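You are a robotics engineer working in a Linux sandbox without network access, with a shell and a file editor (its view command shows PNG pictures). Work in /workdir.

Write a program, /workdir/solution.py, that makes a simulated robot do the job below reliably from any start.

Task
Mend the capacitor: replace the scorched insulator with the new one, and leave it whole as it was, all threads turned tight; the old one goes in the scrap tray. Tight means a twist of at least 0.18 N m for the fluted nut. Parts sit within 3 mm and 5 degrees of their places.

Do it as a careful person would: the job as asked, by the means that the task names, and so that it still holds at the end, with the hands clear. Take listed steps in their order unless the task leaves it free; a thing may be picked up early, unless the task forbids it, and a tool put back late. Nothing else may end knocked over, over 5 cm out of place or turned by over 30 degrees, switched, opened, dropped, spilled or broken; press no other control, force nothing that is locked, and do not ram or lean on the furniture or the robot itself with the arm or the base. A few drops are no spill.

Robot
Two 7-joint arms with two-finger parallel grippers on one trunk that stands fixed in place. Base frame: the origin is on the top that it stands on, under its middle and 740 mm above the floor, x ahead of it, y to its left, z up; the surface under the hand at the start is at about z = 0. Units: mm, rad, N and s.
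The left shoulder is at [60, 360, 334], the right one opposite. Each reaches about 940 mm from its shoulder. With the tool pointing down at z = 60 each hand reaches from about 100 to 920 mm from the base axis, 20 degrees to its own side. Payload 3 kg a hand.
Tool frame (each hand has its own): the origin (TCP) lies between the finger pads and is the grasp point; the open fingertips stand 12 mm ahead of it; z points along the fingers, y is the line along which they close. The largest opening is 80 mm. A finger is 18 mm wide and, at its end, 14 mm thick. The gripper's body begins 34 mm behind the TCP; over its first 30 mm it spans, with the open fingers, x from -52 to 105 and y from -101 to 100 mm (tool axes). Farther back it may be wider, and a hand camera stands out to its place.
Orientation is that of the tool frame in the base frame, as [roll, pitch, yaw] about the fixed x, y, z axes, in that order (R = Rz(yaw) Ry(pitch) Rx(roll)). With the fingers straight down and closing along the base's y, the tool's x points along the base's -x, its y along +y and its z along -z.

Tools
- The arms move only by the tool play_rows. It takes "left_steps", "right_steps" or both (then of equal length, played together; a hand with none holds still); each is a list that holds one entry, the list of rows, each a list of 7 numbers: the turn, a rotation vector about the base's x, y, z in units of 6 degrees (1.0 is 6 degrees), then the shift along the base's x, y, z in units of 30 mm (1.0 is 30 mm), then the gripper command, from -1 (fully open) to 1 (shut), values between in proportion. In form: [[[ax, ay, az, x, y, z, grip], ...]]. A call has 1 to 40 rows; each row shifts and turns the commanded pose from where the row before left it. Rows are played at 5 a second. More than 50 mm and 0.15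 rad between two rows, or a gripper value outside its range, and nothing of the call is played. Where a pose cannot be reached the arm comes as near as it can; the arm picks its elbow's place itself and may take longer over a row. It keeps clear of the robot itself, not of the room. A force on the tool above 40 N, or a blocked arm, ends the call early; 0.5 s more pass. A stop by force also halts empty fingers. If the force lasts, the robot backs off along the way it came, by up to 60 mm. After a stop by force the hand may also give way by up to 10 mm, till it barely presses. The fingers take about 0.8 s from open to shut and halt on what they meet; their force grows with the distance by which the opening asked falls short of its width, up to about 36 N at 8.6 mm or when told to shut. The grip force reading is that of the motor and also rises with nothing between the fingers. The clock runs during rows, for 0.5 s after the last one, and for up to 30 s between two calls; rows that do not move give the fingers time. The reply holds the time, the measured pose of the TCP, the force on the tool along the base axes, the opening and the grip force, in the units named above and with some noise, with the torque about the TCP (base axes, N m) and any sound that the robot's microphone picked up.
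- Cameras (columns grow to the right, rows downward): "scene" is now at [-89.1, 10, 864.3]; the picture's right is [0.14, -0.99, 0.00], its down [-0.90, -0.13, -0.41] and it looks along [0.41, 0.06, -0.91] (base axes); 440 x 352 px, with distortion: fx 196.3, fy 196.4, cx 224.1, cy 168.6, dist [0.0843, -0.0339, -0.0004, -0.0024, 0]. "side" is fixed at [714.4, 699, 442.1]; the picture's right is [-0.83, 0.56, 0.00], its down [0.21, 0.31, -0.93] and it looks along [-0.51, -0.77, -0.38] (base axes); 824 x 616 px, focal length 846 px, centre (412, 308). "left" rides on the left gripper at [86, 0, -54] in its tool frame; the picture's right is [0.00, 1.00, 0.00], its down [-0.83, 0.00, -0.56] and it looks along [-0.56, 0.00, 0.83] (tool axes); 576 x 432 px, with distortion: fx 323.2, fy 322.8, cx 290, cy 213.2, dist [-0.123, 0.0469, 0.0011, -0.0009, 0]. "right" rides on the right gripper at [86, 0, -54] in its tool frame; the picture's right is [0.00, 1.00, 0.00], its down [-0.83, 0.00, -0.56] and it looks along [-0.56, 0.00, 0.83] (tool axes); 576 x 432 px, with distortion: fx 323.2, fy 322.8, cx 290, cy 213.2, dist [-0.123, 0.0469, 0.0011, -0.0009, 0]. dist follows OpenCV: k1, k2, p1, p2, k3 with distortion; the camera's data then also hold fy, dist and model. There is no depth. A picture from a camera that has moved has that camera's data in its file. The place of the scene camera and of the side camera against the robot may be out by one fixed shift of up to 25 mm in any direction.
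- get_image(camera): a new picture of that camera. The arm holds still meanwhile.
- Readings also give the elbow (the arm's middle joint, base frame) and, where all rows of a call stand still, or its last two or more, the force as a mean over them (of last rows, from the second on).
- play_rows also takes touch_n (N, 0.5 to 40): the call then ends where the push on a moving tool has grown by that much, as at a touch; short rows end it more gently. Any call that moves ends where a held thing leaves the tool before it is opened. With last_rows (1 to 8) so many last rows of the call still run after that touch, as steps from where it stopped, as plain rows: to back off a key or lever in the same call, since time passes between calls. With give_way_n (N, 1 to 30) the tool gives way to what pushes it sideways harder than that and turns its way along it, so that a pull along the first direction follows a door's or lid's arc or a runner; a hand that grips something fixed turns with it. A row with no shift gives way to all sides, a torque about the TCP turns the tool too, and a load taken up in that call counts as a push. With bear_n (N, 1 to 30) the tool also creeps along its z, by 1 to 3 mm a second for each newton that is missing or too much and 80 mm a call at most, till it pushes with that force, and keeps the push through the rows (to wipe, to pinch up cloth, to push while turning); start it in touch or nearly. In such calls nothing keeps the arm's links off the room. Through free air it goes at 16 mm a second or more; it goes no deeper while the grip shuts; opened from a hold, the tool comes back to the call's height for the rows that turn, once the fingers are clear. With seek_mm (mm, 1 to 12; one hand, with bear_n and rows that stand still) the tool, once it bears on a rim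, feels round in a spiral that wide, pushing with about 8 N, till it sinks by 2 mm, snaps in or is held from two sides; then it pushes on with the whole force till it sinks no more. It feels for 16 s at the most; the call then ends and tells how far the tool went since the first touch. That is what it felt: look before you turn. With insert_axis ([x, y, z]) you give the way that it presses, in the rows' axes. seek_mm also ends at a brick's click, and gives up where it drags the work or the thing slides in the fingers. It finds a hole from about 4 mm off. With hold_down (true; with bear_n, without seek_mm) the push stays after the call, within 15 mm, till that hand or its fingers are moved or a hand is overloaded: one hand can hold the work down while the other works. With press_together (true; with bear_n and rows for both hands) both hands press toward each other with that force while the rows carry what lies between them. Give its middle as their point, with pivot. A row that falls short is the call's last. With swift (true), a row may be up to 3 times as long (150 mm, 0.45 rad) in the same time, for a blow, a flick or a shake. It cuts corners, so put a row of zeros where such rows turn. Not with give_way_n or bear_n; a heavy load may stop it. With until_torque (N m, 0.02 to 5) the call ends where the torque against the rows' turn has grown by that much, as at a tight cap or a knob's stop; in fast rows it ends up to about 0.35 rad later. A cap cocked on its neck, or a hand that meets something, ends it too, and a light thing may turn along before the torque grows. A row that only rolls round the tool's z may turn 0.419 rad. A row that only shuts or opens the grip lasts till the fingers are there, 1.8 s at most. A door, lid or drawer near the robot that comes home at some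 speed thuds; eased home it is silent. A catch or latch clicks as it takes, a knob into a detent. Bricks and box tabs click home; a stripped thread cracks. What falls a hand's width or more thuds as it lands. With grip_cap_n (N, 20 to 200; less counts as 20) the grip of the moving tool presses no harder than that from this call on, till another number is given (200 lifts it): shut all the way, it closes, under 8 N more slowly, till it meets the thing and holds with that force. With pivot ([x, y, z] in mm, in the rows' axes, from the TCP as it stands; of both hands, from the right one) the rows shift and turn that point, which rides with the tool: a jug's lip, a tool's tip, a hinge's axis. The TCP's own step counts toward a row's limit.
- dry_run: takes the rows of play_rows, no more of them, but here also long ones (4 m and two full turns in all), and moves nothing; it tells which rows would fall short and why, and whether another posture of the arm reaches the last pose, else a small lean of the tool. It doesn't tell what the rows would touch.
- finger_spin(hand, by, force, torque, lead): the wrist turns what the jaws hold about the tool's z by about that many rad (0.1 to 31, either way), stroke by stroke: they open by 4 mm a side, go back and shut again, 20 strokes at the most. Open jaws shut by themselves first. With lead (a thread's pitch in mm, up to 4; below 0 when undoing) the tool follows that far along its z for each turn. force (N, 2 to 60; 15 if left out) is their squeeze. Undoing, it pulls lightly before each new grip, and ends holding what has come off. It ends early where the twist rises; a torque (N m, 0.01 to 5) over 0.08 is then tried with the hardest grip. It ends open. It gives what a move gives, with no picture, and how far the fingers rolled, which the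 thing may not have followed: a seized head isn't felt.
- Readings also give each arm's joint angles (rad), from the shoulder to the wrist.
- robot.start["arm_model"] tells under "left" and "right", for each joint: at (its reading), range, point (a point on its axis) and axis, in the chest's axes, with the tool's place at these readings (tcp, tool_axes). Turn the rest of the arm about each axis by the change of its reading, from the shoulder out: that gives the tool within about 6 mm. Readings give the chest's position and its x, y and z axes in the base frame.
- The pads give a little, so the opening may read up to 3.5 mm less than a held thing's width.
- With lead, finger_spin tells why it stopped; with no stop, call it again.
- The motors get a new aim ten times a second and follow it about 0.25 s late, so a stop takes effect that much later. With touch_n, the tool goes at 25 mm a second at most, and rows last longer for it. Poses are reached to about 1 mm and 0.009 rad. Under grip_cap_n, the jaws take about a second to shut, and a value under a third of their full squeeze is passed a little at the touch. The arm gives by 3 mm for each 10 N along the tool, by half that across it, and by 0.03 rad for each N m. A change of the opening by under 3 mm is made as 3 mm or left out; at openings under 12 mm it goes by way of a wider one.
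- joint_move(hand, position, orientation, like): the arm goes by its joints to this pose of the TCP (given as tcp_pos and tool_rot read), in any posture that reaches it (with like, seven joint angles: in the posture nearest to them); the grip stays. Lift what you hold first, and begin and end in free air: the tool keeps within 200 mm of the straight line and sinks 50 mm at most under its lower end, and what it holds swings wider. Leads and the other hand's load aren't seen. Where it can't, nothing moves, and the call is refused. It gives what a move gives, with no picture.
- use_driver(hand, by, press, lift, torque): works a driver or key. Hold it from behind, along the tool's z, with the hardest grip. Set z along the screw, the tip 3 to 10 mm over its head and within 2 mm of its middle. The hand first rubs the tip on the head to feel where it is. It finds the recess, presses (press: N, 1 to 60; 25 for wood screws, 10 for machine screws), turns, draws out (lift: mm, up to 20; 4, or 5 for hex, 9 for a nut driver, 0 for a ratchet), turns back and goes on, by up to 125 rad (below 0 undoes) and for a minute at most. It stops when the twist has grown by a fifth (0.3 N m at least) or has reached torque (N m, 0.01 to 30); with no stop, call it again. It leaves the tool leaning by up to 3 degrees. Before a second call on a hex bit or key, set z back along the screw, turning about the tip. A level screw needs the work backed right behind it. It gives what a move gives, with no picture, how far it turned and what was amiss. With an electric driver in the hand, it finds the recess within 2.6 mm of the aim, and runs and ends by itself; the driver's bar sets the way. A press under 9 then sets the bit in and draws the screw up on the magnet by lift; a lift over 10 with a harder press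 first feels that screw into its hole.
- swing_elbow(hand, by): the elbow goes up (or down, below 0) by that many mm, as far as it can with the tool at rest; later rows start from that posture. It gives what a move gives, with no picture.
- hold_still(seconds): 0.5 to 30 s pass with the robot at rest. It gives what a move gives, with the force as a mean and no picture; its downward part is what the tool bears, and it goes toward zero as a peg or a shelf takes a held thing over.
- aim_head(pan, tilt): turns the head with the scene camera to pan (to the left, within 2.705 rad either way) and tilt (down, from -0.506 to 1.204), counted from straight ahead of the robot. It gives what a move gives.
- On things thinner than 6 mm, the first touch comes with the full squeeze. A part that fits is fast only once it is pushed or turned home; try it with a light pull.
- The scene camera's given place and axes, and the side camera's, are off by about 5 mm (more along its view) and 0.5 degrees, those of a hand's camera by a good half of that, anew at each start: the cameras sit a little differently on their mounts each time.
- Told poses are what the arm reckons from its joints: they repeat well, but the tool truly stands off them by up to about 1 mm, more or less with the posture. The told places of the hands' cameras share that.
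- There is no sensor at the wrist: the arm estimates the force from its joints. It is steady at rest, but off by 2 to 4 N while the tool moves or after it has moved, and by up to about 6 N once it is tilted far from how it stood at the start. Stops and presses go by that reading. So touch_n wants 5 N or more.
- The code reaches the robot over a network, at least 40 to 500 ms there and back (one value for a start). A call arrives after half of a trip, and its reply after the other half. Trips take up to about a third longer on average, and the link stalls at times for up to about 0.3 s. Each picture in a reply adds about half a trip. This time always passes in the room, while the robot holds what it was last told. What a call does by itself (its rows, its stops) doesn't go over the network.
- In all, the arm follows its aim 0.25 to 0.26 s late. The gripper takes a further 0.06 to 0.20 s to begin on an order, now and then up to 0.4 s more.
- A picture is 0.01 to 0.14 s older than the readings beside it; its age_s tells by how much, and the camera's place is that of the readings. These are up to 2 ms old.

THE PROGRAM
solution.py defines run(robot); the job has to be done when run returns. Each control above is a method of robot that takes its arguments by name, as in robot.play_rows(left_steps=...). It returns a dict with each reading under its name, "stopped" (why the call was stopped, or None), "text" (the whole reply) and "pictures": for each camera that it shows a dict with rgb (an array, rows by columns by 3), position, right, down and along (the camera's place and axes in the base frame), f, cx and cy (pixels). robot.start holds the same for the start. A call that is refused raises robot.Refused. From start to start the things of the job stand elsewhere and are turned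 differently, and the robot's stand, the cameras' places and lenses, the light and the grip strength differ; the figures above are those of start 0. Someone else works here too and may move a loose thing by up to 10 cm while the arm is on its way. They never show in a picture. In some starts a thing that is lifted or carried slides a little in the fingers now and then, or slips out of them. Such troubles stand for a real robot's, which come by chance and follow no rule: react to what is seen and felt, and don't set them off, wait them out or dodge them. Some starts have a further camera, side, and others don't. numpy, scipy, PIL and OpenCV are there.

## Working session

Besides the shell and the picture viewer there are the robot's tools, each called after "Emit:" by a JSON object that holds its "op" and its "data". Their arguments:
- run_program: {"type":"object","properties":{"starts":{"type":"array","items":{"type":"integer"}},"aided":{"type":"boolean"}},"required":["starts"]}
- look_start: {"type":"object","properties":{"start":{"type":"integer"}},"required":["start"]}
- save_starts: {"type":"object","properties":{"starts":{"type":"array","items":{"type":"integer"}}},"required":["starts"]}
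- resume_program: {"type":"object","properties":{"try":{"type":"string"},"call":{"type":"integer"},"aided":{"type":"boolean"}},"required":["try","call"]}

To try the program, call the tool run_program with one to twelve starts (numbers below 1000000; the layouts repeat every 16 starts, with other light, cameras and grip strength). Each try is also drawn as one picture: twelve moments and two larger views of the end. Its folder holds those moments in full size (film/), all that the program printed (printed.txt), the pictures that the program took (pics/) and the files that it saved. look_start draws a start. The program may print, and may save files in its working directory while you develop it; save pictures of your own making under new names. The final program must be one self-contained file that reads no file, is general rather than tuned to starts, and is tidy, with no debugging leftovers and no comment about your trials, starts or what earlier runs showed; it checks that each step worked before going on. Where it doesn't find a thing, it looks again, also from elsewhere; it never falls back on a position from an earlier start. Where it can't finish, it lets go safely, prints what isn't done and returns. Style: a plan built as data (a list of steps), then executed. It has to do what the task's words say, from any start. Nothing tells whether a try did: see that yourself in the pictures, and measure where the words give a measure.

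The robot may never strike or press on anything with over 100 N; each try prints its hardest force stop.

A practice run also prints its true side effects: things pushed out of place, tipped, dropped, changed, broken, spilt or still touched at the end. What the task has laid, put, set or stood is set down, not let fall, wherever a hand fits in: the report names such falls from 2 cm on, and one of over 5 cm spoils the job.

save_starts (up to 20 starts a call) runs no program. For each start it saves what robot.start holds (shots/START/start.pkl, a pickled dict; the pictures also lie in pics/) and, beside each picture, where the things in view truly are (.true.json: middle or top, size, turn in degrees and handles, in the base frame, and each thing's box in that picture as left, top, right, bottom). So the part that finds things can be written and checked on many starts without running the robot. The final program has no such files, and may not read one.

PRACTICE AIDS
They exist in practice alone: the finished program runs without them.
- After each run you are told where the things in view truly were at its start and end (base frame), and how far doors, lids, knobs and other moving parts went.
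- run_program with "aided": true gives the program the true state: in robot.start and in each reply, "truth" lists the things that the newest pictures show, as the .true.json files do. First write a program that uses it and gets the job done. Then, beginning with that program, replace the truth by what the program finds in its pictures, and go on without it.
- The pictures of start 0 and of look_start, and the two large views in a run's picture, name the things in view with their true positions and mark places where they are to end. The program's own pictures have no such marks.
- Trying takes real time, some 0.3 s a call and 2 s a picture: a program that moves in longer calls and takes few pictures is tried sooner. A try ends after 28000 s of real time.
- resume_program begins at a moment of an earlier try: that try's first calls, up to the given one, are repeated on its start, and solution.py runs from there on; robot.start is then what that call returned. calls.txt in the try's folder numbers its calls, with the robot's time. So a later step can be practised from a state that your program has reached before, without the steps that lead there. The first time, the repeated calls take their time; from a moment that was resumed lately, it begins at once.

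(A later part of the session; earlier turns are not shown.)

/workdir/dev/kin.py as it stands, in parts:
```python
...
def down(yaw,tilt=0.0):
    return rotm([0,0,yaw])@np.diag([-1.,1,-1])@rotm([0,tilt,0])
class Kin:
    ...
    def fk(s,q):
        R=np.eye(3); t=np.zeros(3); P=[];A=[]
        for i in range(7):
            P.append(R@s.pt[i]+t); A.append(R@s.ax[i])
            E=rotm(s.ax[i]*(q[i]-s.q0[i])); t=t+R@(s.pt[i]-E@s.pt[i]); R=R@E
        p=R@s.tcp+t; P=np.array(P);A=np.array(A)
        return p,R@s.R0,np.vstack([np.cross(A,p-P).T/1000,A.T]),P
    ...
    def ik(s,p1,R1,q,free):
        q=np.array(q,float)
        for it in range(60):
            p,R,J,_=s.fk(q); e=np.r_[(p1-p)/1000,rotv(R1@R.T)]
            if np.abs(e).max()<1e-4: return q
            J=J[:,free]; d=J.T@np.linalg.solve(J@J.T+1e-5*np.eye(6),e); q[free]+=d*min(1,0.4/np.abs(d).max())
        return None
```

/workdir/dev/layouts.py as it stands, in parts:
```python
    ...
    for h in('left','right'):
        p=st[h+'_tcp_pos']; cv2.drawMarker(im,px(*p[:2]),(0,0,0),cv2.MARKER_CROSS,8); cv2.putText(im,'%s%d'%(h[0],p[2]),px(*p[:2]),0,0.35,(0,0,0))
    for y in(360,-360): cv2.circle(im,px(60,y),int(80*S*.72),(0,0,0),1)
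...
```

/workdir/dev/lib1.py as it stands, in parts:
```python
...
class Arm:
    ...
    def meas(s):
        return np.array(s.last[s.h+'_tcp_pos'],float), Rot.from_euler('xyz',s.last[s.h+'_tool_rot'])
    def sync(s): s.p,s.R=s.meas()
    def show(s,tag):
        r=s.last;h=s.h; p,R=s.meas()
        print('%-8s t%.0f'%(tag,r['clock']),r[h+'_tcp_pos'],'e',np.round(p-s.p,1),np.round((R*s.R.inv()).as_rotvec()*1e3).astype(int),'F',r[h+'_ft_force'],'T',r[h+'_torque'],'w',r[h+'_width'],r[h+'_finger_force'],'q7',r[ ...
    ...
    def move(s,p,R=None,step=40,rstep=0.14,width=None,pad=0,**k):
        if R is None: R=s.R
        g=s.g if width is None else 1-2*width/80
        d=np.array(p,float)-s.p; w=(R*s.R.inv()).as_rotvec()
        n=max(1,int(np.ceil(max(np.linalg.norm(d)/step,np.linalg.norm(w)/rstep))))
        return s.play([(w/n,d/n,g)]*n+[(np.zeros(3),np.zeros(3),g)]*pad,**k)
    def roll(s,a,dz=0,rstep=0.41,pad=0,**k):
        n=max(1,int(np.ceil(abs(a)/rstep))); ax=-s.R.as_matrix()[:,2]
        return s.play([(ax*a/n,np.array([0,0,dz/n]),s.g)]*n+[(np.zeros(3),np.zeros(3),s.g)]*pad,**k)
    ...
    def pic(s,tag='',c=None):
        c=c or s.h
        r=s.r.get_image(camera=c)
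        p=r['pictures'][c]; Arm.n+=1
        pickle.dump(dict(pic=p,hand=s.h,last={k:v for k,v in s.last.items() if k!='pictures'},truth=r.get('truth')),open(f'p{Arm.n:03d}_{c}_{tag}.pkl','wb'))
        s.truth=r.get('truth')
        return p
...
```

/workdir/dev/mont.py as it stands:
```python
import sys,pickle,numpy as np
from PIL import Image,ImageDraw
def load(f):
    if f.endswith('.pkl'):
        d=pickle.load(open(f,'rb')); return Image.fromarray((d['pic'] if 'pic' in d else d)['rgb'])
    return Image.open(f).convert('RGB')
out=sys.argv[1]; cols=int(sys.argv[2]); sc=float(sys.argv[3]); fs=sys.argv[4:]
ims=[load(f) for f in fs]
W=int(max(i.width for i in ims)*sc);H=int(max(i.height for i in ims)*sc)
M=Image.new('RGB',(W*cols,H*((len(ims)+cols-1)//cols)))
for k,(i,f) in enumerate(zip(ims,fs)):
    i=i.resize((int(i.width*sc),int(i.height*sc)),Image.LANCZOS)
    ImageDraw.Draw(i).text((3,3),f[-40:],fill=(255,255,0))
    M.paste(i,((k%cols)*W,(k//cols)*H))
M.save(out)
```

Emit:
{"op": "run_program", "data": {"starts": [0], "aided": true}}

```text
start 0: the program ran to its end; ended at 32 s after 37 calls; force stops 0; side effects: none; picture: runs/011_start0/film.png
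truly, at the start (base frame, mm): capacitor chassis middle [302.0, 158.0, 46.0], turned -61.0 degrees; stand-off middle [278.0, 202.0, 28.0], turned -61.0 degrees; stand-off middle [326.0, 114.0, 28.0], turned -61.0 degrees; lower plate middle [302.0, 158.0, 45.0], turned -61.0 degrees; new insulator middle [202.0, -71.0, 25.0], turned -80.0 degrees; terminal plate middle [302.0, 158.0, 72.0], turned -61.0 degrees; clamp bridge middle [302.0, 158.0, 64.0], turned -61.0 degrees; fluted nut middle [278.0, 202.0, 76.0], turned -61.0 degrees; fluted nut middle [326.0, 114.0, 76.0], turned -61.0 degrees; scorched insulator middle [302.0, 158.0, 50.0], turned -61.0 degrees; scrap top [357.0, -118.0, 4.0], turned -91.0 degrees; leaflet middle [570.0, 94.0, 133.0], turned -85.0 degrees; plate rest middle [240.0, 400.0, 11.0], turned -90.0 degrees; scrap tray middle [357.0, -118.0, 18.0], turned -91.0 degrees
truly, at the end (base frame, mm): capacitor chassis middle [302.0, 158.0, 46.0], turned -61.0 degrees; stand-off middle [278.0, 202.0, 28.0], turned -61.0 degrees; stand-off middle [326.0, 114.0, 28.0], turned -61.0 degrees; lower plate middle [302.0, 158.0, 45.0], turned -61.0 degrees; new insulator middle [202.0, -71.0, 25.0], turned -80.0 degrees; terminal plate middle [302.0, 158.0, 72.0], turned -61.0 degrees; clamp bridge middle [302.0, 158.0, 64.0], turned -61.0 degrees; fluted nut middle [278.0, 202.0, 76.0], turned -61.0 degrees; fluted nut middle [326.0, 114.0, 76.0], turned -61.0 degrees; scorched insulator middle [302.0, 158.0, 50.0], turned -61.0 degrees; scrap top [357.0, -118.0, 4.0], turned -91.0 degrees; leaflet middle [570.0, 94.0, 133.0], turned -85.0 degrees; scrap tray middle [357.0, -118.0, 18.0], turned -91.0 degrees; insulator rest middle [202.0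, -71.0, 11.0], turned -80.0 degrees
16.0 m
A -52 210 [189. 195.] .....................................   y0 -32 h
A -25 145 [191. 299.] xxxxxxxxxxxxxxxxxxxxxxxxxxxxxxxxxxxxx   y0 -30 (row 3: the arm would meet the robot's body; short by 71.0 m
A -25 160 [205. 292.] xxxxxxxxxxxxxxxxxxxxxxxxxxxxxxxxxxxxx   y0 -31 (row 3: the arm would meet the robot's body; short by 55.0 m
A -25 175 [219. 286.] xxxxxxxxxxxxxxxxxxxxxxxxxxxxxxxxxxxxx   y0 -33 (row 3: the arm would meet the robot's body; short by 40.0 m
A -25 190 [232. 280.] xxxxxxxxxxxxxxxxxxxxxxxxxxxxxxxxxxxxx   y0 -34 (row 3: the arm would meet the robot's body; short by 25.0 m
A -25 210 [250. 271.] x.xxxxxxxxxxxxxxxxxxxxxxxxxxxxxxxxxxx   y0 -36 (row 3: the arm would meet the robot's body; short by 9.0 mm
B [639. 291. 368.] [-1.485, -0.497, 1.574, 2.0, -0.007, 0.998, 0.009] None
B -85 145 [ 73. 216.] xxxxxxxxxxxxxxxxxxxxxxxxxxxxxxxxxxxxx   y0 -20 (row 3: the arm would meet the robot's body; short by 51.0 m
B -85 160 [ 74. 201.] xxxxxxxxxxxxxxxxxxxxxxxxxxxxxxxxxxxxx   y0 -20 (row 3: the arm would meet the robot's body; short by 38.0 m
B -85 175 [ 75. 186.] xxxxxxxxxxxxxxxxxxxxxxxxxxxxxxxxxxxxx   y0 -20 (row 3: the arm would meet the robot's body; short by 24.0 m
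B -85 190 [ 77. 171.] xxxxxxxxxxxxxxxxxxxxxxxxxxxxxxxxxxxxx   y0 -21 (row 3: the arm would meet the robot's body; short by 8.0 mm
B -85 210 [ 78. 151.] .................................xxxx   y0 -21 (row 36: the arm would meet the robot's body; short by 0.0 m
refused it found no way there; nothing moved
refused it found no way there; nothing moved
C [639. 291. 368.] [1.658, 0.487, -1.567, 2.0, -0.017, 1.0, 0.01] None
C -85 145 [ 73. 216.] xxxxxxxxxxxxxxxxxxxxxxxxxxxxxxxxxxxxx   y0 -20 (row 3: the arm would meet the robot's body; short by 51.0 m
C -85 160 [ 74. 201.] xxxxxxxxxxxxxxxxxxxxxxxxxxxxxxxxxxxxx   y0 -20 (row 3: the arm would meet the robot's body; short by 38.0 m
C -85 175 [ 75. 186.] xxxxxxxxxxxxxxxxxxxxxxxxxxxxxxxxxxxxx   y0 -20 (row 3: the arm would meet the robot's body; short by 24.0 m
C -85 190 [ 77. 171.] xxxxxxxxxxxxxxxxxxxxxxxxxxxxxxxxxxxxx   y0 -21 (row 3: the arm would meet the robot's body; short by 8.0 mm
C -85 210 [ 78. 151.] .................................xxxx   y0 -21 (row 36: the arm would meet the robot's body; short by 0.0 m
refused it found no way there; nothing moved
refused it found no way there; nothing moved
row 36, 37, 38, 39 (row 36: the arm would meet the robot's body; short by 0.0 mm and 0.052 rad; another posture of the arm reaches the last pose)
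```

```bash
cd /workdir; cut -c1-150 runs/011_start0/printed.txt
```

```text
A -85 145 [ 73. 216.] xxxxxxxxxxxxxxxxxxxxxxxxxxxxxxxxxxxxx   y0 -20 (row 3: the arm would meet the other arm; short by 58.0 mm a
A -85 160 [ 74. 201.] xxxxxxxxxxxxxxxxxxxxxxxxxxxxxxxxxxxxx   y0 -20 (row 3: the arm would meet the other arm; short by 41.0 mm a
A -85 175 [ 75. 186.] xxxxxxxxxxxxxxxxxxxxxxxxxxxxxxxxxxxxx   y0 -20 (row 3: the arm would meet the other arm; short by 24.0 mm a
A -85 190 [ 77. 171.] xxxxxxxxxxxxxxxxxxxxxxxxxxxxxxxxxxxxx   y0 -21 (row 3: the arm would meet the robot's body; short by 8.0 mm
A -85 210 [ 78. 151.] .................................xxxx   y0 -21 (row 36: the arm would meet the robot's body; short by 0.0 m
A -52 145 [149. 246.] xxxxxxxxxxxxxxxxxxxxxxxxxxxxxxxxxxxxx   y0 -27 (row 3: the arm would meet the robot's body; short by 60.0 m
A -52 160 [159. 234.] xxxxxxxxxxxxxxxxxxxxxxxxxxxxxxxxxxxxx   y0 -28 (row 3: the arm would meet the robot's body; short by 46.0 m
A -52 175 [168. 222.] xxxxxxxxxxxxxxxxxxxxxxxxxxxxxxxxxxxxx   y0 -29 (row 3: the arm would meet the robot's body; short by 31.0 m
A -52 190 [177. 210.] xx...xxxxxxxxxxxxxxxxxxxxxxxxxxxxxxxx   y0 -30 (row 3: the arm would meet the robot's body; short by 16.0 m
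A -52 210 [189. 195.] .....................................   y0 -32 h
A -25 145 [191. 299.] xxxxxxxxxxxxxxxxxxxxxxxxxxxxxxxxxxxxx   y0 -30 (row 3: the arm would meet the robot's body; short by 71.0 m
A -25 160 [205. 292.] xxxxxxxxxxxxxxxxxxxxxxxxxxxxxxxxxxxxx   y0 -31 (row 3: the arm would meet the robot's body; short by 55.0 m
A -25 175 [219. 286.] xxxxxxxxxxxxxxxxxxxxxxxxxxxxxxxxxxxxx   y0 -33 (row 3: the arm would meet the robot's body; short by 40.0 m
A -25 190 [232. 280.] xxxxxxxxxxxxxxxxxxxxxxxxxxxxxxxxxxxxx   y0 -34 (row 3: the arm would meet the robot's body; short by 25.0 m
A -25 210 [250. 271.] x.xxxxxxxxxxxxxxxxxxxxxxxxxxxxxxxxxxx   y0 -36 (row 3: the arm would meet the robot's body; short by 9.0 mm
B [639. 291. 368.] [-1.485, -0.497, 1.574, 2.0, -0.007, 0.998, 0.009] None
B -85 145 [ 73. 216.] xxxxxxxxxxxxxxxxxxxxxxxxxxxxxxxxxxxxx   y0 -20 (row 3: the arm would meet the robot's body; short by 51.0 m
B -85 160 [ 74. 201.] xxxxxxxxxxxxxxxxxxxxxxxxxxxxxxxxxxxxx   y0 -20 (row 3: the arm would meet the robot's body; short by 38.0 m
B -85 175 [ 75. 186.] xxxxxxxxxxxxxxxxxxxxxxxxxxxxxxxxxxxxx   y0 -20 (row 3: the arm would meet the robot's body; short by 24.0 m
B -85 190 [ 77. 171.] xxxxxxxxxxxxxxxxxxxxxxxxxxxxxxxxxxxxx   y0 -21 (row 3: the arm would meet the robot's body; short by 8.0 mm
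B -85 210 [ 78. 151.] .................................xxxx   y0 -21 (row 36: the arm would meet the robot's body; short by 0.0 m
refused it found no way there; nothing moved
refused it found no way there; nothing moved
C [639. 291. 368.] [1.658, 0.487, -1.567, 2.0, -0.017, 1.0, 0.01] None
C -85 145 [ 73. 216.] xxxxxxxxxxxxxxxxxxxxxxxxxxxxxxxxxxxxx   y0 -20 (row 3: the arm would meet the robot's body; short by 51.0 m
C -85 160 [ 74. 201.] xxxxxxxxxxxxxxxxxxxxxxxxxxxxxxxxxxxxx   y0 -20 (row 3: the arm would meet the robot's body; short by 38.0 m
C -85 175 [ 75. 186.] xxxxxxxxxxxxxxxxxxxxxxxxxxxxxxxxxxxxx   y0 -20 (row 3: the arm would meet the robot's body; short by 24.0 m
C -85 190 [ 77. 171.] xxxxxxxxxxxxxxxxxxxxxxxxxxxxxxxxxxxxx   y0 -21 (row 3: the arm would meet the robot's body; short by 8.0 mm
C -85 210 [ 78. 151.] .................................xxxx   y0 -21 (row 36: the arm would meet the robot's body; short by 0.0 m
refused it found no way there; nothing moved
refused it found no way there; nothing moved
row 36, 37, 38, 39 (row 36: the arm would meet the robot's body; short by 0.0 mm and 0.052 rad; another posture of the arm reaches the last pose)
```

```bash
cd /workdir; cat > dev/exp12.py <<'E'
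import re
def run(robot):
    R=Arm(robot,'right'); L=Arm(robot,'left')
    for A in (R,L): A.move([*A.p[:2],max(A.p[2],380)],pad=1)
    kin={h:Kin(robot.start['arm_model'][h],np.array(robot.start['chest position'])) for h in('left','right')}
    L.move([260,680,420],down(1.0),pad=1)
    R.move([380,-50,380],down(0.9),pad=2)
    def rows(A,path):
        p,Rr=A.p,A.R; out=[]
        for q,Rq in path:
            out.append([*map(float,np.degrees((Rq*Rr.inv()).as_rotvec())/6),*map(float,(np.array(q)-p)/30),-0.0]); p,Rr=np.array(q),Rq
        return out
    def short(A,path):
        r=robot.dry_run(**{A.h+'_steps':[rows(A,path)]})
        m=re.search(r'row ([\d, ]+) \(',r['text'])
        return (set(int(k)-1 for k in m.group(1).split(',')) if m else set()),r
    for q1 in(1.0,1.6,2.3,2.8):
      if q1!=1.0:
            L.sync(); p,Rm=L.p,L.R.as_matrix()
            q=np.array(L.last['left_joint angles'])
            for a in np.linspace(q[0],q1,12):
                q[0]=a; q=kin['left'].ik(p,Rm,q,[1,2,3,4,5,6]) if a<=1.6 else q
            if q1>1.6: q=np.array([q1,0.2,1.0-q1,2.2,0,1.0,0]); p,Rm,_,_=kin['left'].fk(q)
            try:
                L.last=r=robot.joint_move(hand='left',position=[float(v) for v in p],orientation=[float(v) for v in Rot.from_matrix(Rm).as_euler('xyz')],like=[float(v) for v in q])
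                print(q1,np.round(p),r['left_joint angles'],r['stopped'])
            except robot.Refused as e: print('refused',e); continue
      for phi in(-85,-52,-25):
        f=np.radians(phi)
        for d in(145,160,175,190):
            u=np.array([np.cos(f),np.sin(f)]); n=np.array([60,360])+d*u
            y0=f+np.pi if phi>-80 else 1.3
            res=[]
            for sg in(-1,1):
                path=[([380,0,250],down(y0)),([*(n+[80,-60]),82],down(y0))]+[([*n,82],down(y0+sg*0.1*k)) for k in range(30)]
                s,r=short(R,path)
                k=min(s)-2 if s else 30
                res.append((round(np.degrees(sg*0.1*(k-1))) if k>0 else None,r['text'][r['text'].find('(row'):][27:70]))
                if k<=0: break
            print(q1,phi,d,'y0 %.0f'%np.degrees(y0),res)
E
cat dev/lib1.py > solution.py; sed -n '/^def rotm/,/^def rotv/p;/^class Kin/,$p' dev/kin.py >> solution.py; cat dev/exp12.py >> solution.py; python3 -c "import solution"
```

```text
(no output)
```

Emit:
{"op": "run_program", "data": {"starts": [0], "aided": true}}

```text
start 0: the program ran to its end; ended at 27 s after 45 calls; force stops 0; side effects: none; picture: runs/012_start0/film.png
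truly, at the start (base frame, mm): capacitor chassis middle [302.0, 158.0, 46.0], turned -61.0 degrees; stand-off middle [278.0, 202.0, 28.0], turned -61.0 degrees; stand-off middle [326.0, 114.0, 28.0], turned -61.0 degrees; lower plate middle [302.0, 158.0, 45.0], turned -61.0 degrees; new insulator middle [202.0, -71.0, 25.0], turned -80.0 degrees; terminal plate middle [302.0, 158.0, 72.0], turned -61.0 degrees; clamp bridge middle [302.0, 158.0, 64.0], turned -61.0 degrees; fluted nut middle [278.0, 202.0, 76.0], turned -61.0 degrees; fluted nut middle [326.0, 114.0, 76.0], turned -61.0 degrees; scorched insulator middle [302.0, 158.0, 50.0], turned -61.0 degrees; scrap top [357.0, -118.0, 4.0], turned -91.0 degrees; leaflet middle [570.0, 94.0, 133.0], turned -85.0 degrees; plate rest middle [240.0, 400.0, 11.0], turned -90.0 degrees; scrap tray middle [357.0, -118.0, 18.0], turned -91.0 degrees
truly, at the end (base frame, mm): capacitor chassis middle [302.0, 158.0, 46.0], turned -61.0 degrees; stand-off middle [278.0, 202.0, 28.0], turned -61.0 degrees; stand-off middle [326.0, 114.0, 28.0], turned -61.0 degrees; lower plate middle [302.0, 158.0, 45.0], turned -61.0 degrees; new insulator middle [202.0, -71.0, 25.0], turned -80.0 degrees; terminal plate middle [302.0, 158.0, 72.0], turned -61.0 degrees; clamp bridge middle [302.0, 158.0, 64.0], turned -61.0 degrees; fluted nut middle [278.0, 202.0, 76.0], turned -61.0 degrees; fluted nut middle [326.0, 114.0, 76.0], turned -61.0 degrees; scorched insulator middle [302.0, 158.0, 50.0], turned -61.0 degrees; scrap top [357.0, -118.0, 4.0], turned -91.0 degrees; leaflet middle [570.0, 94.0, 133.0], turned -85.0 degrees; scrap tray middle [357.0, -118.0, 18.0], turned -91.0 degrees; insulator rest middle [202.0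, -71.0, 11.0], turned -80.0 degrees
; short by 26.0 mm and 0.0 rad')]
1.0 -85 190 y0 74 [(-40, " the robot's body; short by 0.0 mm and 0.10"), (74, " the robot's body; short by 0.0 mm and 0.05")]
1.0 -52 145 y0 128 [(None, 'the other arm; short by 37.0 mm and 0.0 rad')]
1.0 -52 160 y0 128 [(None, 'the other arm; short by 24.0 mm and 0.0 rad')]
1.0 -52 175 y0 128 [(None, 'the other arm; short by 10.0 mm and 0.0 rad')]
1.0 -52 190 y0 128 [(-57, " the robot's body; short by 0.0 mm and 0.08"), (57, " the robot's body; short by 0.0 mm and 0.10")]
1.0 -25 145 y0 155 [(None, 'the other arm; short by 20.0 mm and 0.0 rad')]
1.0 -25 160 y0 155 [(-40, " the robot's body; short by 0.0 mm and 0.10"), (40, " the robot's body; short by 0.0 mm and 0.08")]
1.0 -25 175 y0 155 [(-46, " the robot's body; short by 0.0 mm and 0.07"), (46, " the robot's body; short by 0.0 mm and 0.05")]
1.0 -25 190 y0 155 [(-57, " the robot's body; short by 0.0 mm and 0.08"), (57, " the robot's body; short by 0.0 mm and 0.07")]
1.6 [259. 680. 420.] [0.49, -1.323, -0.869, 2.313, -0.892, 1.862, 0.862] None
1.6 -85 145 y0 74 [(None, "the robot's body; short by 19.0 mm and 0.0 ")]
1.6 -85 160 y0 74 [(-23, "the robot's body; short by 0.0 mm and 0.122"), (57, " the robot's body; short by 0.0 mm and 0.08")]
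1.6 -85 175 y0 74 [(-29, "the robot's body; short by 0.0 mm and 0.07 "), (69, " the robot's body; short by 0.0 mm and 0.14")]
1.6 -85 190 y0 74 [(-40, " the robot's body; short by 0.0 mm and 0.10"), (74, " the robot's body; short by 0.0 mm and 0.05")]
1.6 -52 145 y0 128 [(None, "the robot's body; short by 12.0 mm and 0.0 ")]
1.6 -52 160 y0 128 [(-40, " the robot's body; short by 0.0 mm and 0.08"), (40, " the robot's body; short by 0.0 mm and 0.12")]
1.6 -52 175 y0 128 [(-46, " the robot's body; short by 0.0 mm and 0.05"), (46, " the robot's body; short by 0.0 mm and 0.08")]
1.6 -52 190 y0 128 [(-57, " the robot's body; short by 0.0 mm and 0.08"), (57, " the robot's body; short by 0.0 mm and 0.10")]
1.6 -25 145 y0 155 [(None, "the robot's body; short by 11.0 mm and 0.0 ")]
1.6 -25 160 y0 155 [(-40, " the robot's body; short by 0.0 mm and 0.10"), (40, " the robot's body; short by 0.0 mm and 0.08")]
1.6 -25 175 y0 155 [(-46, " the robot's body; short by 0.0 mm and 0.07"), (46, " the robot's body; short by 0.0 mm and 0.05")]
1.6 -25 190 y0 155 [(-57, " the robot's body; short by 0.0 mm and 0.08"), (57, " the robot's body; short by 0.0 mm and 0.07")]
refused it found no way there; nothing moved
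refused it found no way there; nothing moved
```

```bash
cd /workdir; cut -c1-150 runs/012_start0/printed.txt | sed 's/the robot.s body/BODY/g; s/the other arm/ARM/g; s/short by//g'
```

```text
1.0 -85 145 y0 74 [(None, 'ARM;  62.0 mm and 0.0 rad')]
1.0 -85 160 y0 74 [(None, 'ARM;  45.0 mm and 0.0 rad')]
1.0 -85 175 y0 74 [(None, 'ARM;  26.0 mm and 0.0 rad')]
1.0 -85 190 y0 74 [(-40, " BODY;  0.0 mm and 0.10"), (74, " BODY;  0.0 mm and 0.05")]
1.0 -52 145 y0 128 [(None, 'ARM;  37.0 mm and 0.0 rad')]
1.0 -52 160 y0 128 [(None, 'ARM;  24.0 mm and 0.0 rad')]
1.0 -52 175 y0 128 [(None, 'ARM;  10.0 mm and 0.0 rad')]
1.0 -52 190 y0 128 [(-57, " BODY;  0.0 mm and 0.08"), (57, " BODY;  0.0 mm and 0.10")]
1.0 -25 145 y0 155 [(None, 'ARM;  20.0 mm and 0.0 rad')]
1.0 -25 160 y0 155 [(-40, " BODY;  0.0 mm and 0.10"), (40, " BODY;  0.0 mm and 0.08")]
1.0 -25 175 y0 155 [(-46, " BODY;  0.0 mm and 0.07"), (46, " BODY;  0.0 mm and 0.05")]
1.0 -25 190 y0 155 [(-57, " BODY;  0.0 mm and 0.08"), (57, " BODY;  0.0 mm and 0.07")]
1.6 [259. 680. 420.] [0.49, -1.323, -0.869, 2.313, -0.892, 1.862, 0.862] None
1.6 -85 145 y0 74 [(None, "BODY;  19.0 mm and 0.0 ")]
1.6 -85 160 y0 74 [(-23, "BODY;  0.0 mm and 0.122"), (57, " BODY;  0.0 mm and 0.08")]
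1.6 -85 175 y0 74 [(-29, "BODY;  0.0 mm and 0.07 "), (69, " BODY;  0.0 mm and 0.14")]
1.6 -85 190 y0 74 [(-40, " BODY;  0.0 mm and 0.10"), (74, " BODY;  0.0 mm and 0.05")]
1.6 -52 145 y0 128 [(None, "BODY;  12.0 mm and 0.0 ")]
1.6 -52 160 y0 128 [(-40, " BODY;  0.0 mm and 0.08"), (40, " BODY;  0.0 mm and 0.12")]
1.6 -52 175 y0 128 [(-46, " BODY;  0.0 mm and 0.05"), (46, " BODY;  0.0 mm and 0.08")]
1.6 -52 190 y0 128 [(-57, " BODY;  0.0 mm and 0.08"), (57, " BODY;  0.0 mm and 0.10")]
1.6 -25 145 y0 155 [(None, "BODY;  11.0 mm and 0.0 ")]
1.6 -25 160 y0 155 [(-40, " BODY;  0.0 mm and 0.10"), (40, " BODY;  0.0 mm and 0.08")]
1.6 -25 175 y0 155 [(-46, " BODY;  0.0 mm and 0.07"), (46, " BODY;  0.0 mm and 0.05")]
1.6 -25 190 y0 155 [(-57, " BODY;  0.0 mm and 0.08"), (57, " BODY;  0.0 mm and 0.07")]
refused it found no way there; nothing moved
refused it found no way there; nothing moved
```

```bash
cd /workdir; cat > dev/exp13.py <<'E'
import re
def run(robot):
    R=Arm(robot,'right'); L=Arm(robot,'left')
    for A in (R,L): A.move([*A.p[:2],max(A.p[2],380)],pad=1)
    L.move([300,680,450],down(0.95),pad=1)
    L.pic('room')
    L.move([100,800,450],down(1.5),pad=1);L.pic('room')
    robot.aim_head(pan=1.7,tilt=0.6); R.pic('room','scene')
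    L.move([-110,780,450],down(1.95),pad=1); L.show('park'); print(L.last['left_joint angles']);L.pic('room')
    R.pic('room','scene')
    R.move([380,-50,380],down(0.9),pad=2)
    def rows(A,path):
        p,Rr=A.p,A.R; out=[]
        for q,Rq in path:
            out.append([*map(float,np.degrees((Rq*Rr.inv()).as_rotvec())/6),*map(float,(np.array(q)-p)/30),-1.0]); p,Rr=np.array(q),Rq
        return out
    def short(A,path):
        r=robot.dry_run(**{A.h+'_steps':[rows(A,path)]})
        m=re.search(r'row ([\d, ]+) \(',r['text'])
        t=r['text']; t=t[t.find('(row'):].replace("the arm would meet the robot's body",'BODY').replace('the arm would meet the other arm','ARM').replace('short by','')
        return (set(int(k)-1 for k in m.group(1).split(',')) if m else set()),t[:42] if m else ''
    for phi in(-85,-52,-25):
        f=np.radians(phi)
        for d in(160,175,205,220):
            u=np.array([np.cos(f),np.sin(f)]); n=np.array([60,360])+d*u
            y0=f+np.pi
            res=[]
            for sg in(-1,1):
                path=[([380,0,250],down(y0)),([*(n+[80,-60]),82],down(y0))]+[([*n,82],down(y0+sg*0.1*k)) for k in range(30)]
                s,r=short(R,path)
                k=min(s)-2 if s else 30
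                res.append((round(np.degrees(sg*0.1*(k-1))) if k>0 else None,r[8:22]))
                if k<=0: break
            print(phi,d,'y0 %.0f'%np.degrees(y0),res)
    def mast(A,yaws,ys,z):
      for yaw in yaws:
        out=[]
        for y in ys:
            path=[([380,y,200],down(np.radians(yaw))),([250,y,z],down(np.radians(yaw)))]+[([200-5*k,y,z],down(np.radians(yaw))) for k in range(32)]
            s,r=short(A,path)
            out.append((y,200-5*(min(s)-3) if s else None,r[8:16]))
        print(A.h,yaw,z,out)
    mast(R,(90,-90),(-150,-100,-75,-50,-25,0,25,50,75,100),34)
    mast(R,(90,0,180),(-50,0,50,100),82)
    mast(R,(90,),(-50,0,50,100),200)
    R.move([420,-500,380],down(0),pad=2)
    L.move([100,800,450],down(1.5));L.move([400,600,450],down(0.6));L.move([400,200,400],down(-0.5),pad=1)
    mast(L,(-90,90),(-200,-150,-100,-75,-50,-25,0,25,50),34)
E
cat dev/lib1.py > solution.py; sed -n '/^def rotm/,/^def rotv/p;/^class Kin/,$p' dev/kin.py >> solution.py; cat dev/exp13.py >> solution.py; python3 -c "import solution"
```

```text
(no output)
```

Emit:
{"op": "run_program", "data": {"starts": [0], "aided": true}}

```text
start 0: the program ran to its end; ended at 61 s after 89 calls; force stops 0; side effects: none; picture: runs/013_start0/film.png
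truly, at the start (base frame, mm): capacitor chassis middle [302.0, 158.0, 46.0], turned -61.0 degrees; stand-off middle [278.0, 202.0, 28.0], turned -61.0 degrees; stand-off middle [326.0, 114.0, 28.0], turned -61.0 degrees; lower plate middle [302.0, 158.0, 45.0], turned -61.0 degrees; new insulator middle [202.0, -71.0, 25.0], turned -80.0 degrees; terminal plate middle [302.0, 158.0, 72.0], turned -61.0 degrees; clamp bridge middle [302.0, 158.0, 64.0], turned -61.0 degrees; fluted nut middle [278.0, 202.0, 76.0], turned -61.0 degrees; fluted nut middle [326.0, 114.0, 76.0], turned -61.0 degrees; scorched insulator middle [302.0, 158.0, 50.0], turned -61.0 degrees; scrap top [357.0, -118.0, 4.0], turned -91.0 degrees; leaflet middle [570.0, 94.0, 133.0], turned -85.0 degrees; plate rest middle [240.0, 400.0, 11.0], turned -90.0 degrees; scrap tray middle [357.0, -118.0, 18.0], turned -91.0 degrees
truly, at the end (base frame, mm): capacitor chassis middle [302.0, 158.0, 46.0], turned -61.0 degrees; stand-off middle [278.0, 202.0, 28.0], turned -61.0 degrees; stand-off middle [326.0, 114.0, 28.0], turned -61.0 degrees; lower plate middle [302.0, 158.0, 45.0], turned -61.0 degrees; new insulator middle [202.0, -71.0, 25.0], turned -80.0 degrees; terminal plate middle [302.0, 158.0, 72.0], turned -61.0 degrees; clamp bridge middle [302.0, 158.0, 64.0], turned -61.0 degrees; fluted nut middle [278.0, 202.0, 76.0], turned -61.0 degrees; fluted nut middle [326.0, 114.0, 76.0], turned -61.0 degrees; scorched insulator middle [302.0, 158.0, 50.0], turned -61.0 degrees; scrap top [357.0, -118.0, 4.0], turned -91.0 degrees; leaflet middle [570.0, 94.0, 133.0], turned -85.0 degrees
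park     t15 [-110.2, 779.6, 450.0] e [-0.2 -0.4  0. ] [ 2 -1 -2] F [1.6, 0.4, 0.5] T [-0.05, 0.25, -0.17] w 80.0 0.0 q7 0.356 []
[-0.888, -0.572, -0.845, 2.11, -0.421, 1.445, 0.356]
-85 160 y0 95 [(None, 'ARM;  15.0 mm ')]
-85 175 y0 95 [(-52, ' BODY;  0.0 mm'), (46, ' BODY;  0.0 mm')]
-85 205 y0 95 [(-80, ' BODY;  0.0 mm'), (160, ' BODY;  0.0 mm')]
-85 220 y0 95 [(-115, ' BODY;  0.0 mm'), (166, '')]
-52 160 y0 128 [(None, 'ARM;  34.0 mm ')]
-52 175 y0 128 [(None, 'ARM;  17.0 mm ')]
-52 205 y0 128 [(-74, ' BODY;  0.0 mm'), (74, ' BODY;  0.0 mm')]
-52 220 y0 128 [(-166, ''), (166, '')]
-25 160 y0 155 [(None, 'ARM;  30.0 mm ')]
-25 175 y0 155 [(None, 'ARM;  10.0 mm ')]
-25 205 y0 155 [(-80, ' BODY;  0.0 mm'), (80, ' BODY;  0.0 mm')]
-25 220 y0 155 [(-166, ''), (166, '')]
right 90 34 [(-150, 95, ' BODY;  '), (-100, None, ''), (-75, None, ''), (-50, 105, ' BODY;  '), (-25, 130, ' BODY;  '), (0, 135, ' BODY;  '), (25, 130, ' BODY;  '), (50, 100, ' BODY;  '), (75, None, ''), (100, None, '')]
right -90 34 [(-150, None, ''), (-100, 130, ' BODY;  '), (-75, 145, ' BODY;  '), (-50, 155, ' BODY;  '), (-25, 150, ' BODY;  '), (0, 150, ' BODY;  '), (25, 160, ' BODY;  '), (50, 170, ' BODY;  '), (75, 190, 'BODY;  4'), (100, 205, 'BODY;  1')]
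right 90 82 [(-50, None, ''), (0, 115, ' BODY;  '), (50, None, ''), (100, None, '')]
right 0 82 [(-50, None, ''), (0, 115, ' BODY;  '), (50, None, ''), (100, 65, ' BODY;  ')]
right 180 82 [(-50, None, ''), (0, 65, ' BODY;  '), (50, None, ''), (100, None, '')]
right 90 200 [(-50, None, ''), (0, 85, ' BODY;  '), (50, None, ''), (100, 70, ' BODY;  ')]
left -90 34 [(-200, 100, ' ARM;  4'), (-150, None, ''), (-100, 50, ' BODY;  '), (-75, None, ''), (-50, 100, ' BODY;  '), (-25, 130, ' BODY;  '), (0, 135, ' BODY;  '), (25, 130, ' BODY;  '), (50, 110, ' BODY;  ')]
left 90 34 [(-200, 210, 'BODY;  1'), (-150, 210, 'BODY;  4'), (-100, 205, 'BODY;  1'), (-75, 190, 'BODY;  6'), (-50, 170, ' BODY;  '), (-25, 160, ' BODY;  '), (0, 150, ' BODY;  '), (25, 150, ' BODY;  '), (50, 150, ' BODY;  ')]
```

```bash
cd /workdir; head -14 runs/013_start0/printed.txt | cut -c1-150; python3 dev/mont.py pics/m13.png 3 0.8 runs/013_start0/p00*.pkl
```

```text
park     t15 [-110.2, 779.6, 450.0] e [-0.2 -0.4  0. ] [ 2 -1 -2] F [1.6, 0.4, 0.5] T [-0.05, 0.25, -0.17] w 80.0 0.0 q7 0.356 []
[-0.888, -0.572, -0.845, 2.11, -0.421, 1.445, 0.356]
-85 160 y0 95 [(None, 'ARM;  15.0 mm ')]
-85 175 y0 95 [(-52, ' BODY;  0.0 mm'), (46, ' BODY;  0.0 mm')]
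-85 205 y0 95 [(-80, ' BODY;  0.0 mm'), (160, ' BODY;  0.0 mm')]
-85 220 y0 95 [(-115, ' BODY;  0.0 mm'), (166, '')]
-52 160 y0 128 [(None, 'ARM;  34.0 mm ')]
-52 175 y0 128 [(None, 'ARM;  17.0 mm ')]
-52 205 y0 128 [(-74, ' BODY;  0.0 mm'), (74, ' BODY;  0.0 mm')]
-52 220 y0 128 [(-166, ''), (166, '')]
-25 160 y0 155 [(None, 'ARM;  30.0 mm ')]
-25 175 y0 155 [(None, 'ARM;  10.0 mm ')]
-25 205 y0 155 [(-80, ' BODY;  0.0 mm'), (80, ' BODY;  0.0 mm')]
-25 220 y0 155 [(-166, ''), (166, '')]
```

View /workdir/pics/m13.png

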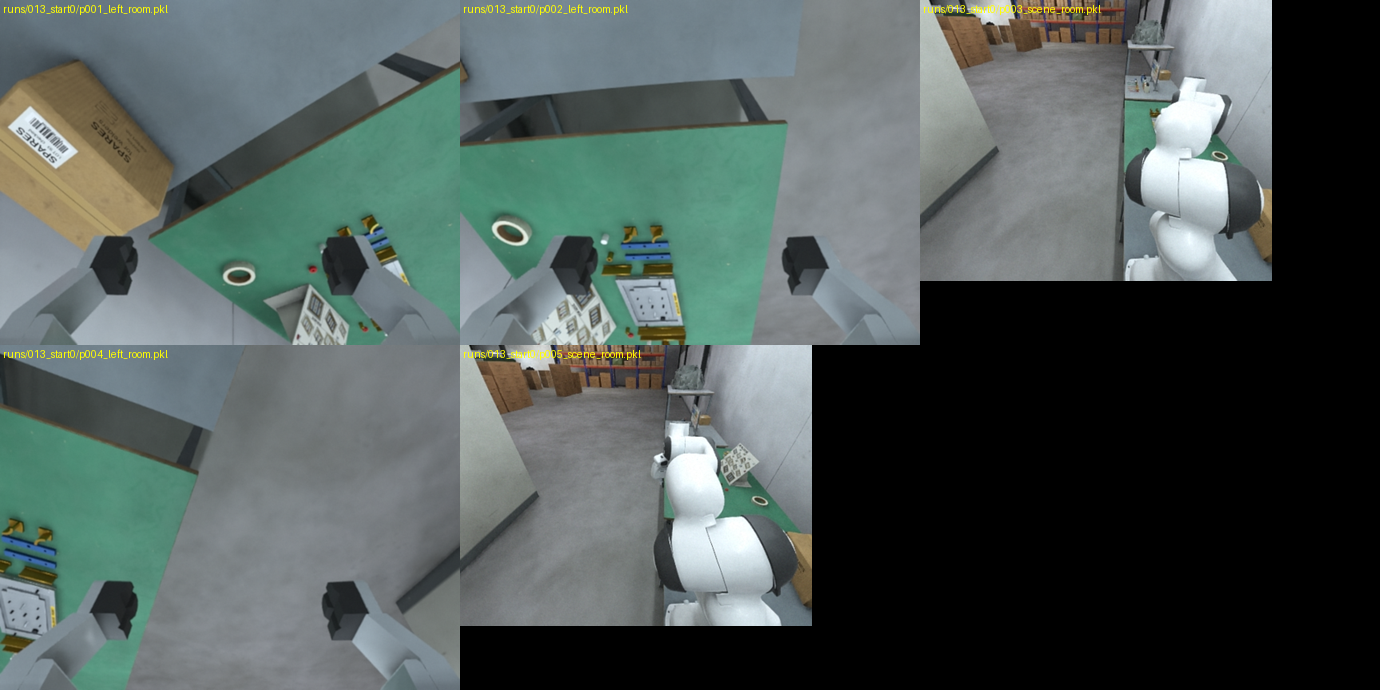

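```bash
mkdir -p /workdir/src; cd /workdir; cat > src/a_vision.py <<'E'
import math
import re
from dataclasses import dataclass

import cv2
import numpy as np
from scipy.spatial.transform import Rotation

# ---------------------------------------------------------------- frames
# Lengths are mm, angles rad. A frame is a 4 x 4 matrix. The "hand frame" is the
# tool frame turned so that z points up and the hand camera looks along +x.

FLIP = np.diag([-1.0, 1.0, -1.0])


def frame(x=0.0, y=0.0, z=0.0, yaw=0.0, pitch=0.0, roll=0.0):
    m = np.eye(4)
    m[:3, :3] = Rotation.from_euler("xyz", [roll, pitch, yaw]).as_matrix()
    m[:3, 3] = x, y, z
    return m


def apply(m, points):
    return np.asarray(points, float) @ m[:3, :3].T + m[:3, 3]


def inverse(m):
    return np.linalg.inv(m)


def yaw_of(m):
    return math.atan2(m[1, 0], m[0, 0])


def heading(angle):
    return np.array([math.cos(angle), math.sin(angle)])


def wrap(angle, period=2 * math.pi):
    return (angle + period / 2) % period - period / 2


def hand_frame(reading, side):
    m = frame(*reading[side + "_tcp_pos"], *reading[side + "_tool_rot"][::-1])
    m[:3, :3] = m[:3, :3] @ FLIP
    return m


def camera_frame(picture):
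    m = np.eye(4)
    m[:3] = np.column_stack([picture[key] for key in ("right", "down", "along", "position")])
    m[:3, :3] = Rotation.from_matrix(m[:3, :3]).as_matrix()
    return m


# ---------------------------------------------------------------- solids

def line(a, b, step=3.0):
    """Points along a straight edge, with its direction at each."""
    a, b = np.array(a, float), np.array(b, float)
    length = np.linalg.norm(b - a)
    n = int(np.clip(length / step, 2, 60))
    return np.hstack([a + np.outer((np.arange(n) + 0.5) / n, b - a), np.tile((b - a) / length, (n, 1))])


def arc(x, y, z, radius, middle=0.0, half=math.pi):
    """Points along a level arc, with its direction at each."""
    n = max(3, int(half * max(radius, 8) / 1.2))
    a = middle + half * (2 * (np.arange(n) + 0.5) / n - 1)
    c, s = np.cos(a), np.sin(a)
    return np.column_stack([x + radius * c, y + radius * s, np.full(n, z), -s, c, np.zeros(n)])


def crossing(start, step, low, high):
    """The stretch of t over which start + t * step lies between low and high."""
    step = np.where(np.abs(step) < 1e-9, 1e-9, step)
    a, b = (low - start) / step, (high - start) / step
    return np.minimum(a, b), np.maximum(a, b)


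@dataclass(frozen=True)
class Box:
    length: float
    width: float
    bottom: float
    top: float
    x: float = 0.0
    y: float = 0.0

    def edges(self, eye):
        corners = np.array([[1, -1], [1, 1], [-1, 1], [-1, -1]]) * [self.length / 2, self.width / 2] + [self.x, self.y]
        found = []
        for k, (a, b) in enumerate(zip(corners, np.roll(corners, -1, 0))):
            found.append(line([*a, self.top], [*b, self.top]))
            slant = (eye[:2] - a) @ heading(k * math.pi / 2) / max(eye[2] - self.top, 1.0)
            if slant * (self.top - self.bottom) > 0.012 * np.linalg.norm(eye - [*(a + b) / 2, self.top]):
                found.append(line([*a, self.bottom], [*b, self.bottom]))
        return np.vstack(found)

    def hides(self, points, eye):
        half = np.array([self.length, self.width]) / 2 + 1.0
        low, high = [*([self.x, self.y] - half), self.bottom], [*([self.x, self.y] + half), self.top]
        near, far = crossing(points, eye - points, np.array(low), np.array(high))
        return np.maximum(near.max(1), 1e-3) < np.minimum(far.min(1), 1.0)


@dataclass(frozen=True)
class Peg:
    radius: float
    bottom: float
    top: float
    x: float = 0.0
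    y: float = 0.0
    bevel: float = 0.0

    def edges(self, eye):
        away = np.array([self.x, self.y]) - eye[:2]
        middle, top = math.atan2(away[1], away[0]), self.top - self.bevel
        if np.linalg.norm(away) * (top - self.bottom) < 0.01 * eye[2] ** 2 or np.linalg.norm(away) < 1.5 * self.radius:
            return arc(self.x, self.y, top, self.radius)
        half = math.acos(self.radius / np.linalg.norm(away))
        found = [arc(self.x, self.y, top, self.radius, middle, math.pi - half),
                 arc(self.x, self.y, self.bottom, self.radius, middle + math.pi, half)]
        for side in (-half, half):
            foot = np.array([self.x, self.y]) - self.radius * heading(middle + side)
            found.append(line([*foot, self.bottom], [*foot, top], 1.2))
        return np.vstack(found)

    def hides(self, points, eye):
        step = eye - points
        near, far = crossing(points[:, 2], step[:, 2], self.bottom, self.top)
        near, far = np.maximum(near, 1e-3), np.minimum(far, 1.0)
        offset = points[:, :2] - [self.x, self.y]
        t = np.clip(-(offset * step[:, :2]).sum(1) / ((step[:, :2] ** 2).sum(1) + 1e-9), near, far)
        return (near < far) & (np.linalg.norm(offset + t[:, None] * step[:, :2], axis=1) < self.radius + 1.0)


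@dataclass(frozen=True)
class Ring:
    """The rim of a hole, or a round mark."""
    radius: float
    top: float
    x: float = 0.0
    y: float = 0.0

    def edges(self, eye):
        return arc(self.x, self.y, self.top, self.radius)

    def hides(self, points, eye):
        return np.zeros(len(points), bool)


@dataclass(frozen=True)
class Wire:
    """A closed outline through the given corners."""
    corners: tuple

    def edges(self, eye):
        return np.vstack([line(a, b) for a, b in zip(self.corners, self.corners[1:] + self.corners[:1])])

    def hides(self, points, eye):
        return np.zeros(len(points), bool)


def fingers(opening):
    """The two fingers in the hand frame."""
    pads = [Box(20, 17, -13, 14, 0, side * (opening / 2 + 8)) for side in (-1, 1)]
    return pads + [Box(24, 45, 10, 50, 0, side * (opening / 2 + 27)) for side in (-1, 1)]


# ---------------------------------------------------------------- pictures

class View:
    """One picture of a hand camera, with the pose of the hand and what stands in its way."""

    def __init__(self, picture, told_mount, mount, screens):
        self.hand = camera_frame(picture) @ inverse(told_mount)
        self.mount = mount
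        self.screens = screens
        self.focal = np.array([picture["f"], picture.get("fy", picture["f"])])
        self.centre = np.array([picture["cx"], picture["cy"]])
        self.dist = np.resize(np.append(picture.get("dist", []), np.zeros(5)), 5)
        self.image = cv2.GaussianBlur(picture["rgb"].astype(np.float32), (0, 0), 0.7)
        self.log = np.log(cv2.GaussianBlur(self.image, (0, 0), 1.0) + 10)
        self.size = np.array(self.image.shape[1::-1])

    def from_base(self):
        return inverse(self.hand @ self.mount)

    def project(self, points):
        """Pixels of points that are given in the camera's frame, and which of them are in the picture."""
        x, y = (points[..., k] / np.maximum(points[..., 2], 1.0) for k in (0, 1))
        k1, k2, p1, p2, k3 = self.dist
        r2 = np.minimum(x * x + y * y, 2.5)
        gain = 1 + r2 * (k1 + r2 * (k2 + r2 * k3))
        pixels = np.stack([x * gain + 2 * p1 * x * y + p2 * (r2 + 2 * x * x),
                           y * gain + 2 * p2 * x * y + p1 * (r2 + 2 * y * y)], -1) * self.focal + self.centre
        return pixels, (points[..., 2] > 1) & (r2 < 2.5) & ((pixels > 3) & (pixels < self.size - 4)).all(-1)

    def screened(self, points):
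        """Which points (camera frame) the fingers or the held part hide."""
        hidden = np.zeros(len(points), bool)
        for pose, solids in self.screens:
            m = inverse(pose) @ self.mount
            local = apply(m, points)
            for solid in solids:
                hidden |= solid.hides(local, m[:3, 3])
        return hidden

    def outline(self, solids, to_camera, covers=()):
        """The visible edge points of the solids: places, pixels and normals in the picture."""
        eye = inverse(to_camera)[:3, 3]
        found = []
        for solid in solids:
            edges = solid.edges(eye)
            for other in (*solids, *covers):
                if other is not solid:
                    edges = edges[~other.hides(edges[:, :3], eye)]
            found.append(edges)
        edges = np.vstack(found)
        points = apply(to_camera, edges[:, :3])
        pixels, inside = self.project(points)
        along = self.project(apply(to_camera, edges[:, :3] + 0.5 * edges[:, 3:]))[0] - pixels
        along /= np.linalg.norm(along, axis=1, keepdims=True) + 1e-9
        keep = inside & ~self.screened(points)
        return edges[keep, :3], pixels[keep], (along[:, ::-1] * [1, -1])[keep]

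    def steepness(self, pixels, normals, offsets):
        """How fast the colour changes across each edge point, at the given offsets along its normal."""
        if not len(pixels):
            return np.zeros((0, len(offsets)))
        change = 0
        for sideways in (-1.5, 0, 1.5):
            at = (pixels + sideways * normals[:, ::-1] * [1, -1])[:, None] + offsets[:, None] * normals[:, None]
            ahead, behind = (cv2.remap(self.image, (at + d * normals[:, None]).astype(np.float32), None,
                                       cv2.INTER_CUBIC, borderMode=cv2.BORDER_REPLICATE) for d in (0.5, -0.5))
            change = change + (ahead - behind) / 3
        return np.linalg.norm(change, axis=2)

    def nearest_edges(self, pixels, normals, span):
        """For each point the offset of the likeliest edge within span pixels, and a weight for it."""
        offsets = np.arange(-span - 0.5, span + 0.75, 0.5)
        steep = self.steepness(pixels, normals, offsets)
        left, mid, right = steep[:, :-2], steep[:, 1:-1], steep[:, 2:]
        clear = np.clip((mid - 1.5) / 6, 0, 1) * ((mid >= left) & (mid > right))
        best = (clear * np.minimum(mid, 25) ** 0.7 * np.exp(-(offsets[1:-1] / span) ** 2)).argmax(1)
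        left, mid, right, clear = (a[np.arange(len(best)), best] for a in (left, mid, right, clear))
        return offsets[1 + best] + 0.25 * (right - left) / np.maximum(2 * mid - left - right, 1e-6) * (clear > 0), clear


def fit(views, solids, to_camera, start, spread, spans=(6, 3, 2, 2), covers=()):
    """Fit the edges of the solids to the pictures.

    to_camera(x, view) is their frame for the parameters x, which begin at start and are known to about spread.
    Returns the parameters and the share of the visible edges that the pictures bear out.
    """
    start, spread = np.array(start, float), np.array(spread, float)
    x = start.copy()
    for span in spans:
        matches, weights = [], []
        for view in views:
            points, pixels, normals = view.outline(solids, to_camera(x, view), covers)
            offsets, clear = view.nearest_edges(pixels, normals, span)
            matches.append((view, points, pixels + offsets[:, None] * normals, normals))
            weights.append(clear)
        weights = np.concatenate(weights)
        if len(weights) < 12:
            return x, 0.0

        def misses(values):
            return np.concatenate([((view.project(apply(to_camera(values, view), points))[0] - seen) * normals).sum(1)
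                                   for view, points, seen, normals in matches])

        miss = misses(x)
        slopes = np.column_stack([(misses(x + 0.01 * step) - miss) * 100 for step in np.diag(spread)])
        change = np.zeros(len(x))
        for scale in (span / 2, span / 3, span / 4, span / 4):
            weighted = slopes.T * weights / (1 + ((miss + slopes @ change) / scale) ** 2)
            change = -np.linalg.solve(weighted @ slopes + np.eye(len(x)), weighted @ miss + (x - start) / spread)
        x = x + change * spread
    return x, float(np.mean((np.abs(misses(x)) < 1.0) & (weights > 0.2)))
E
cat > dev/vt.py <<'E'
import sys,pickle,glob; sys.path.insert(0,'/workdir/src')
from a_vision import *
def load(f,mount=None):
    d=pickle.load(open(f,'rb')); h=d['hand']
    told=inverse(hand_frame(d['last'],h))@camera_frame(d['pic'])
    v=View(d['pic'],told,told if mount is None else mount,[(np.eye(4),fingers(d['last'][h+'_width']))]); v.truth=d['truth']; v.rgb=d['pic']['rgb']; v.told=told
    return v
def tr(v,name):
    t=[t for t in v.truth if t['name']==name][0]; return t['centre'],np.radians(t['yaw'])
def draw(v,solids,m,covers=(),sc=2,im=None,col=(0,255,0)):
    if im is None: im=cv2.resize(v.rgb[...,::-1],None,fx=sc,fy=sc,interpolation=cv2.INTER_CUBIC)
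    _,px,n=v.outline(solids,m,covers); off,cl=v.nearest_edges(px,n,2)
    for p,o,c in zip(px,off,cl):
        q=((p+0.5)*sc-0.5); cv2.circle(im,(int(q[0]*8),int(q[1]*8)),8,col if abs(o)<1 and c>0.2 else (0,0,255),-1,cv2.LINE_AA,3)
    return im
E
cat > dev/t1.py <<'E'
from vt import *
base=[Box(220,110,0,14)]
stack=[Box(176,54,48,53),Box(140,40,53,59),Box(132,28,59,69),Peg(7,69,91,bevel=.5),Peg(13,69,83,50,bevel=1),Peg(13,69,83,-50,bevel=1),Peg(4,83,92,50,bevel=1),Peg(4,83,92,-50,bevel=1)]
fs=sorted(glob.glob('/workdir/runs/002_start0/p*right_cap.pkl'))+['/workdir/runs/005_start0/p002_right_nut.pkl']
vs=[load(f) for f in fs]
print(np.round(vs[0].told,4))
c,a=tr(vs[0],'capacitor chassis')
def tc(x,v): return inverse(v.hand@frame(*x[3:])@v.told)@frame(x[0],x[1],0,x[2])
import time;t=time.time()
x,s=fit(vs,base+stack,tc,[c[0],c[1],a,0,0,0,0,0,0],[5,5,.05,3,3,3,.006,.006,.006],(10,8,6,4,3,2,2))
print(np.round(x,4),s,time.time()-t)
print(np.round(frame(*x[3:])@vs[0].told,4))
for v in vs:
    v.mount=frame(*x[3:])@v.told
    y,s=fit([v],base+stack,lambda y,v:v.from_base()@frame(y[0],y[1],y[3],y[2]),[*x[:3],0],[5,5,.05,3])
    print(np.round(v.hand[:3,3]),np.round(yaw_of(v.hand),2),np.round(y-[*x[:3],0],3),s)
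ims=[draw(v,base+stack,tc(x,v),sc=1.6) for v in vs[:4]]
cv2.imwrite('/workdir/pics/o.png',np.vstack([np.hstack(ims[:2]),np.hstack(ims[2:4])]))
E
cd dev; python3 t1.py
```

```text
Traceback (most recent call last):
  File "/workdir/dev/t1.py", line 5, in <module>
    vs=[load(f) for f in fs]
        ~~~~^^^
  File "/workdir/dev/vt.py", line 4, in load
    d=pickle.load(open(f,'rb')); h=d['hand']
                                   ~^^^^^^^^
KeyError: 'hand'
```

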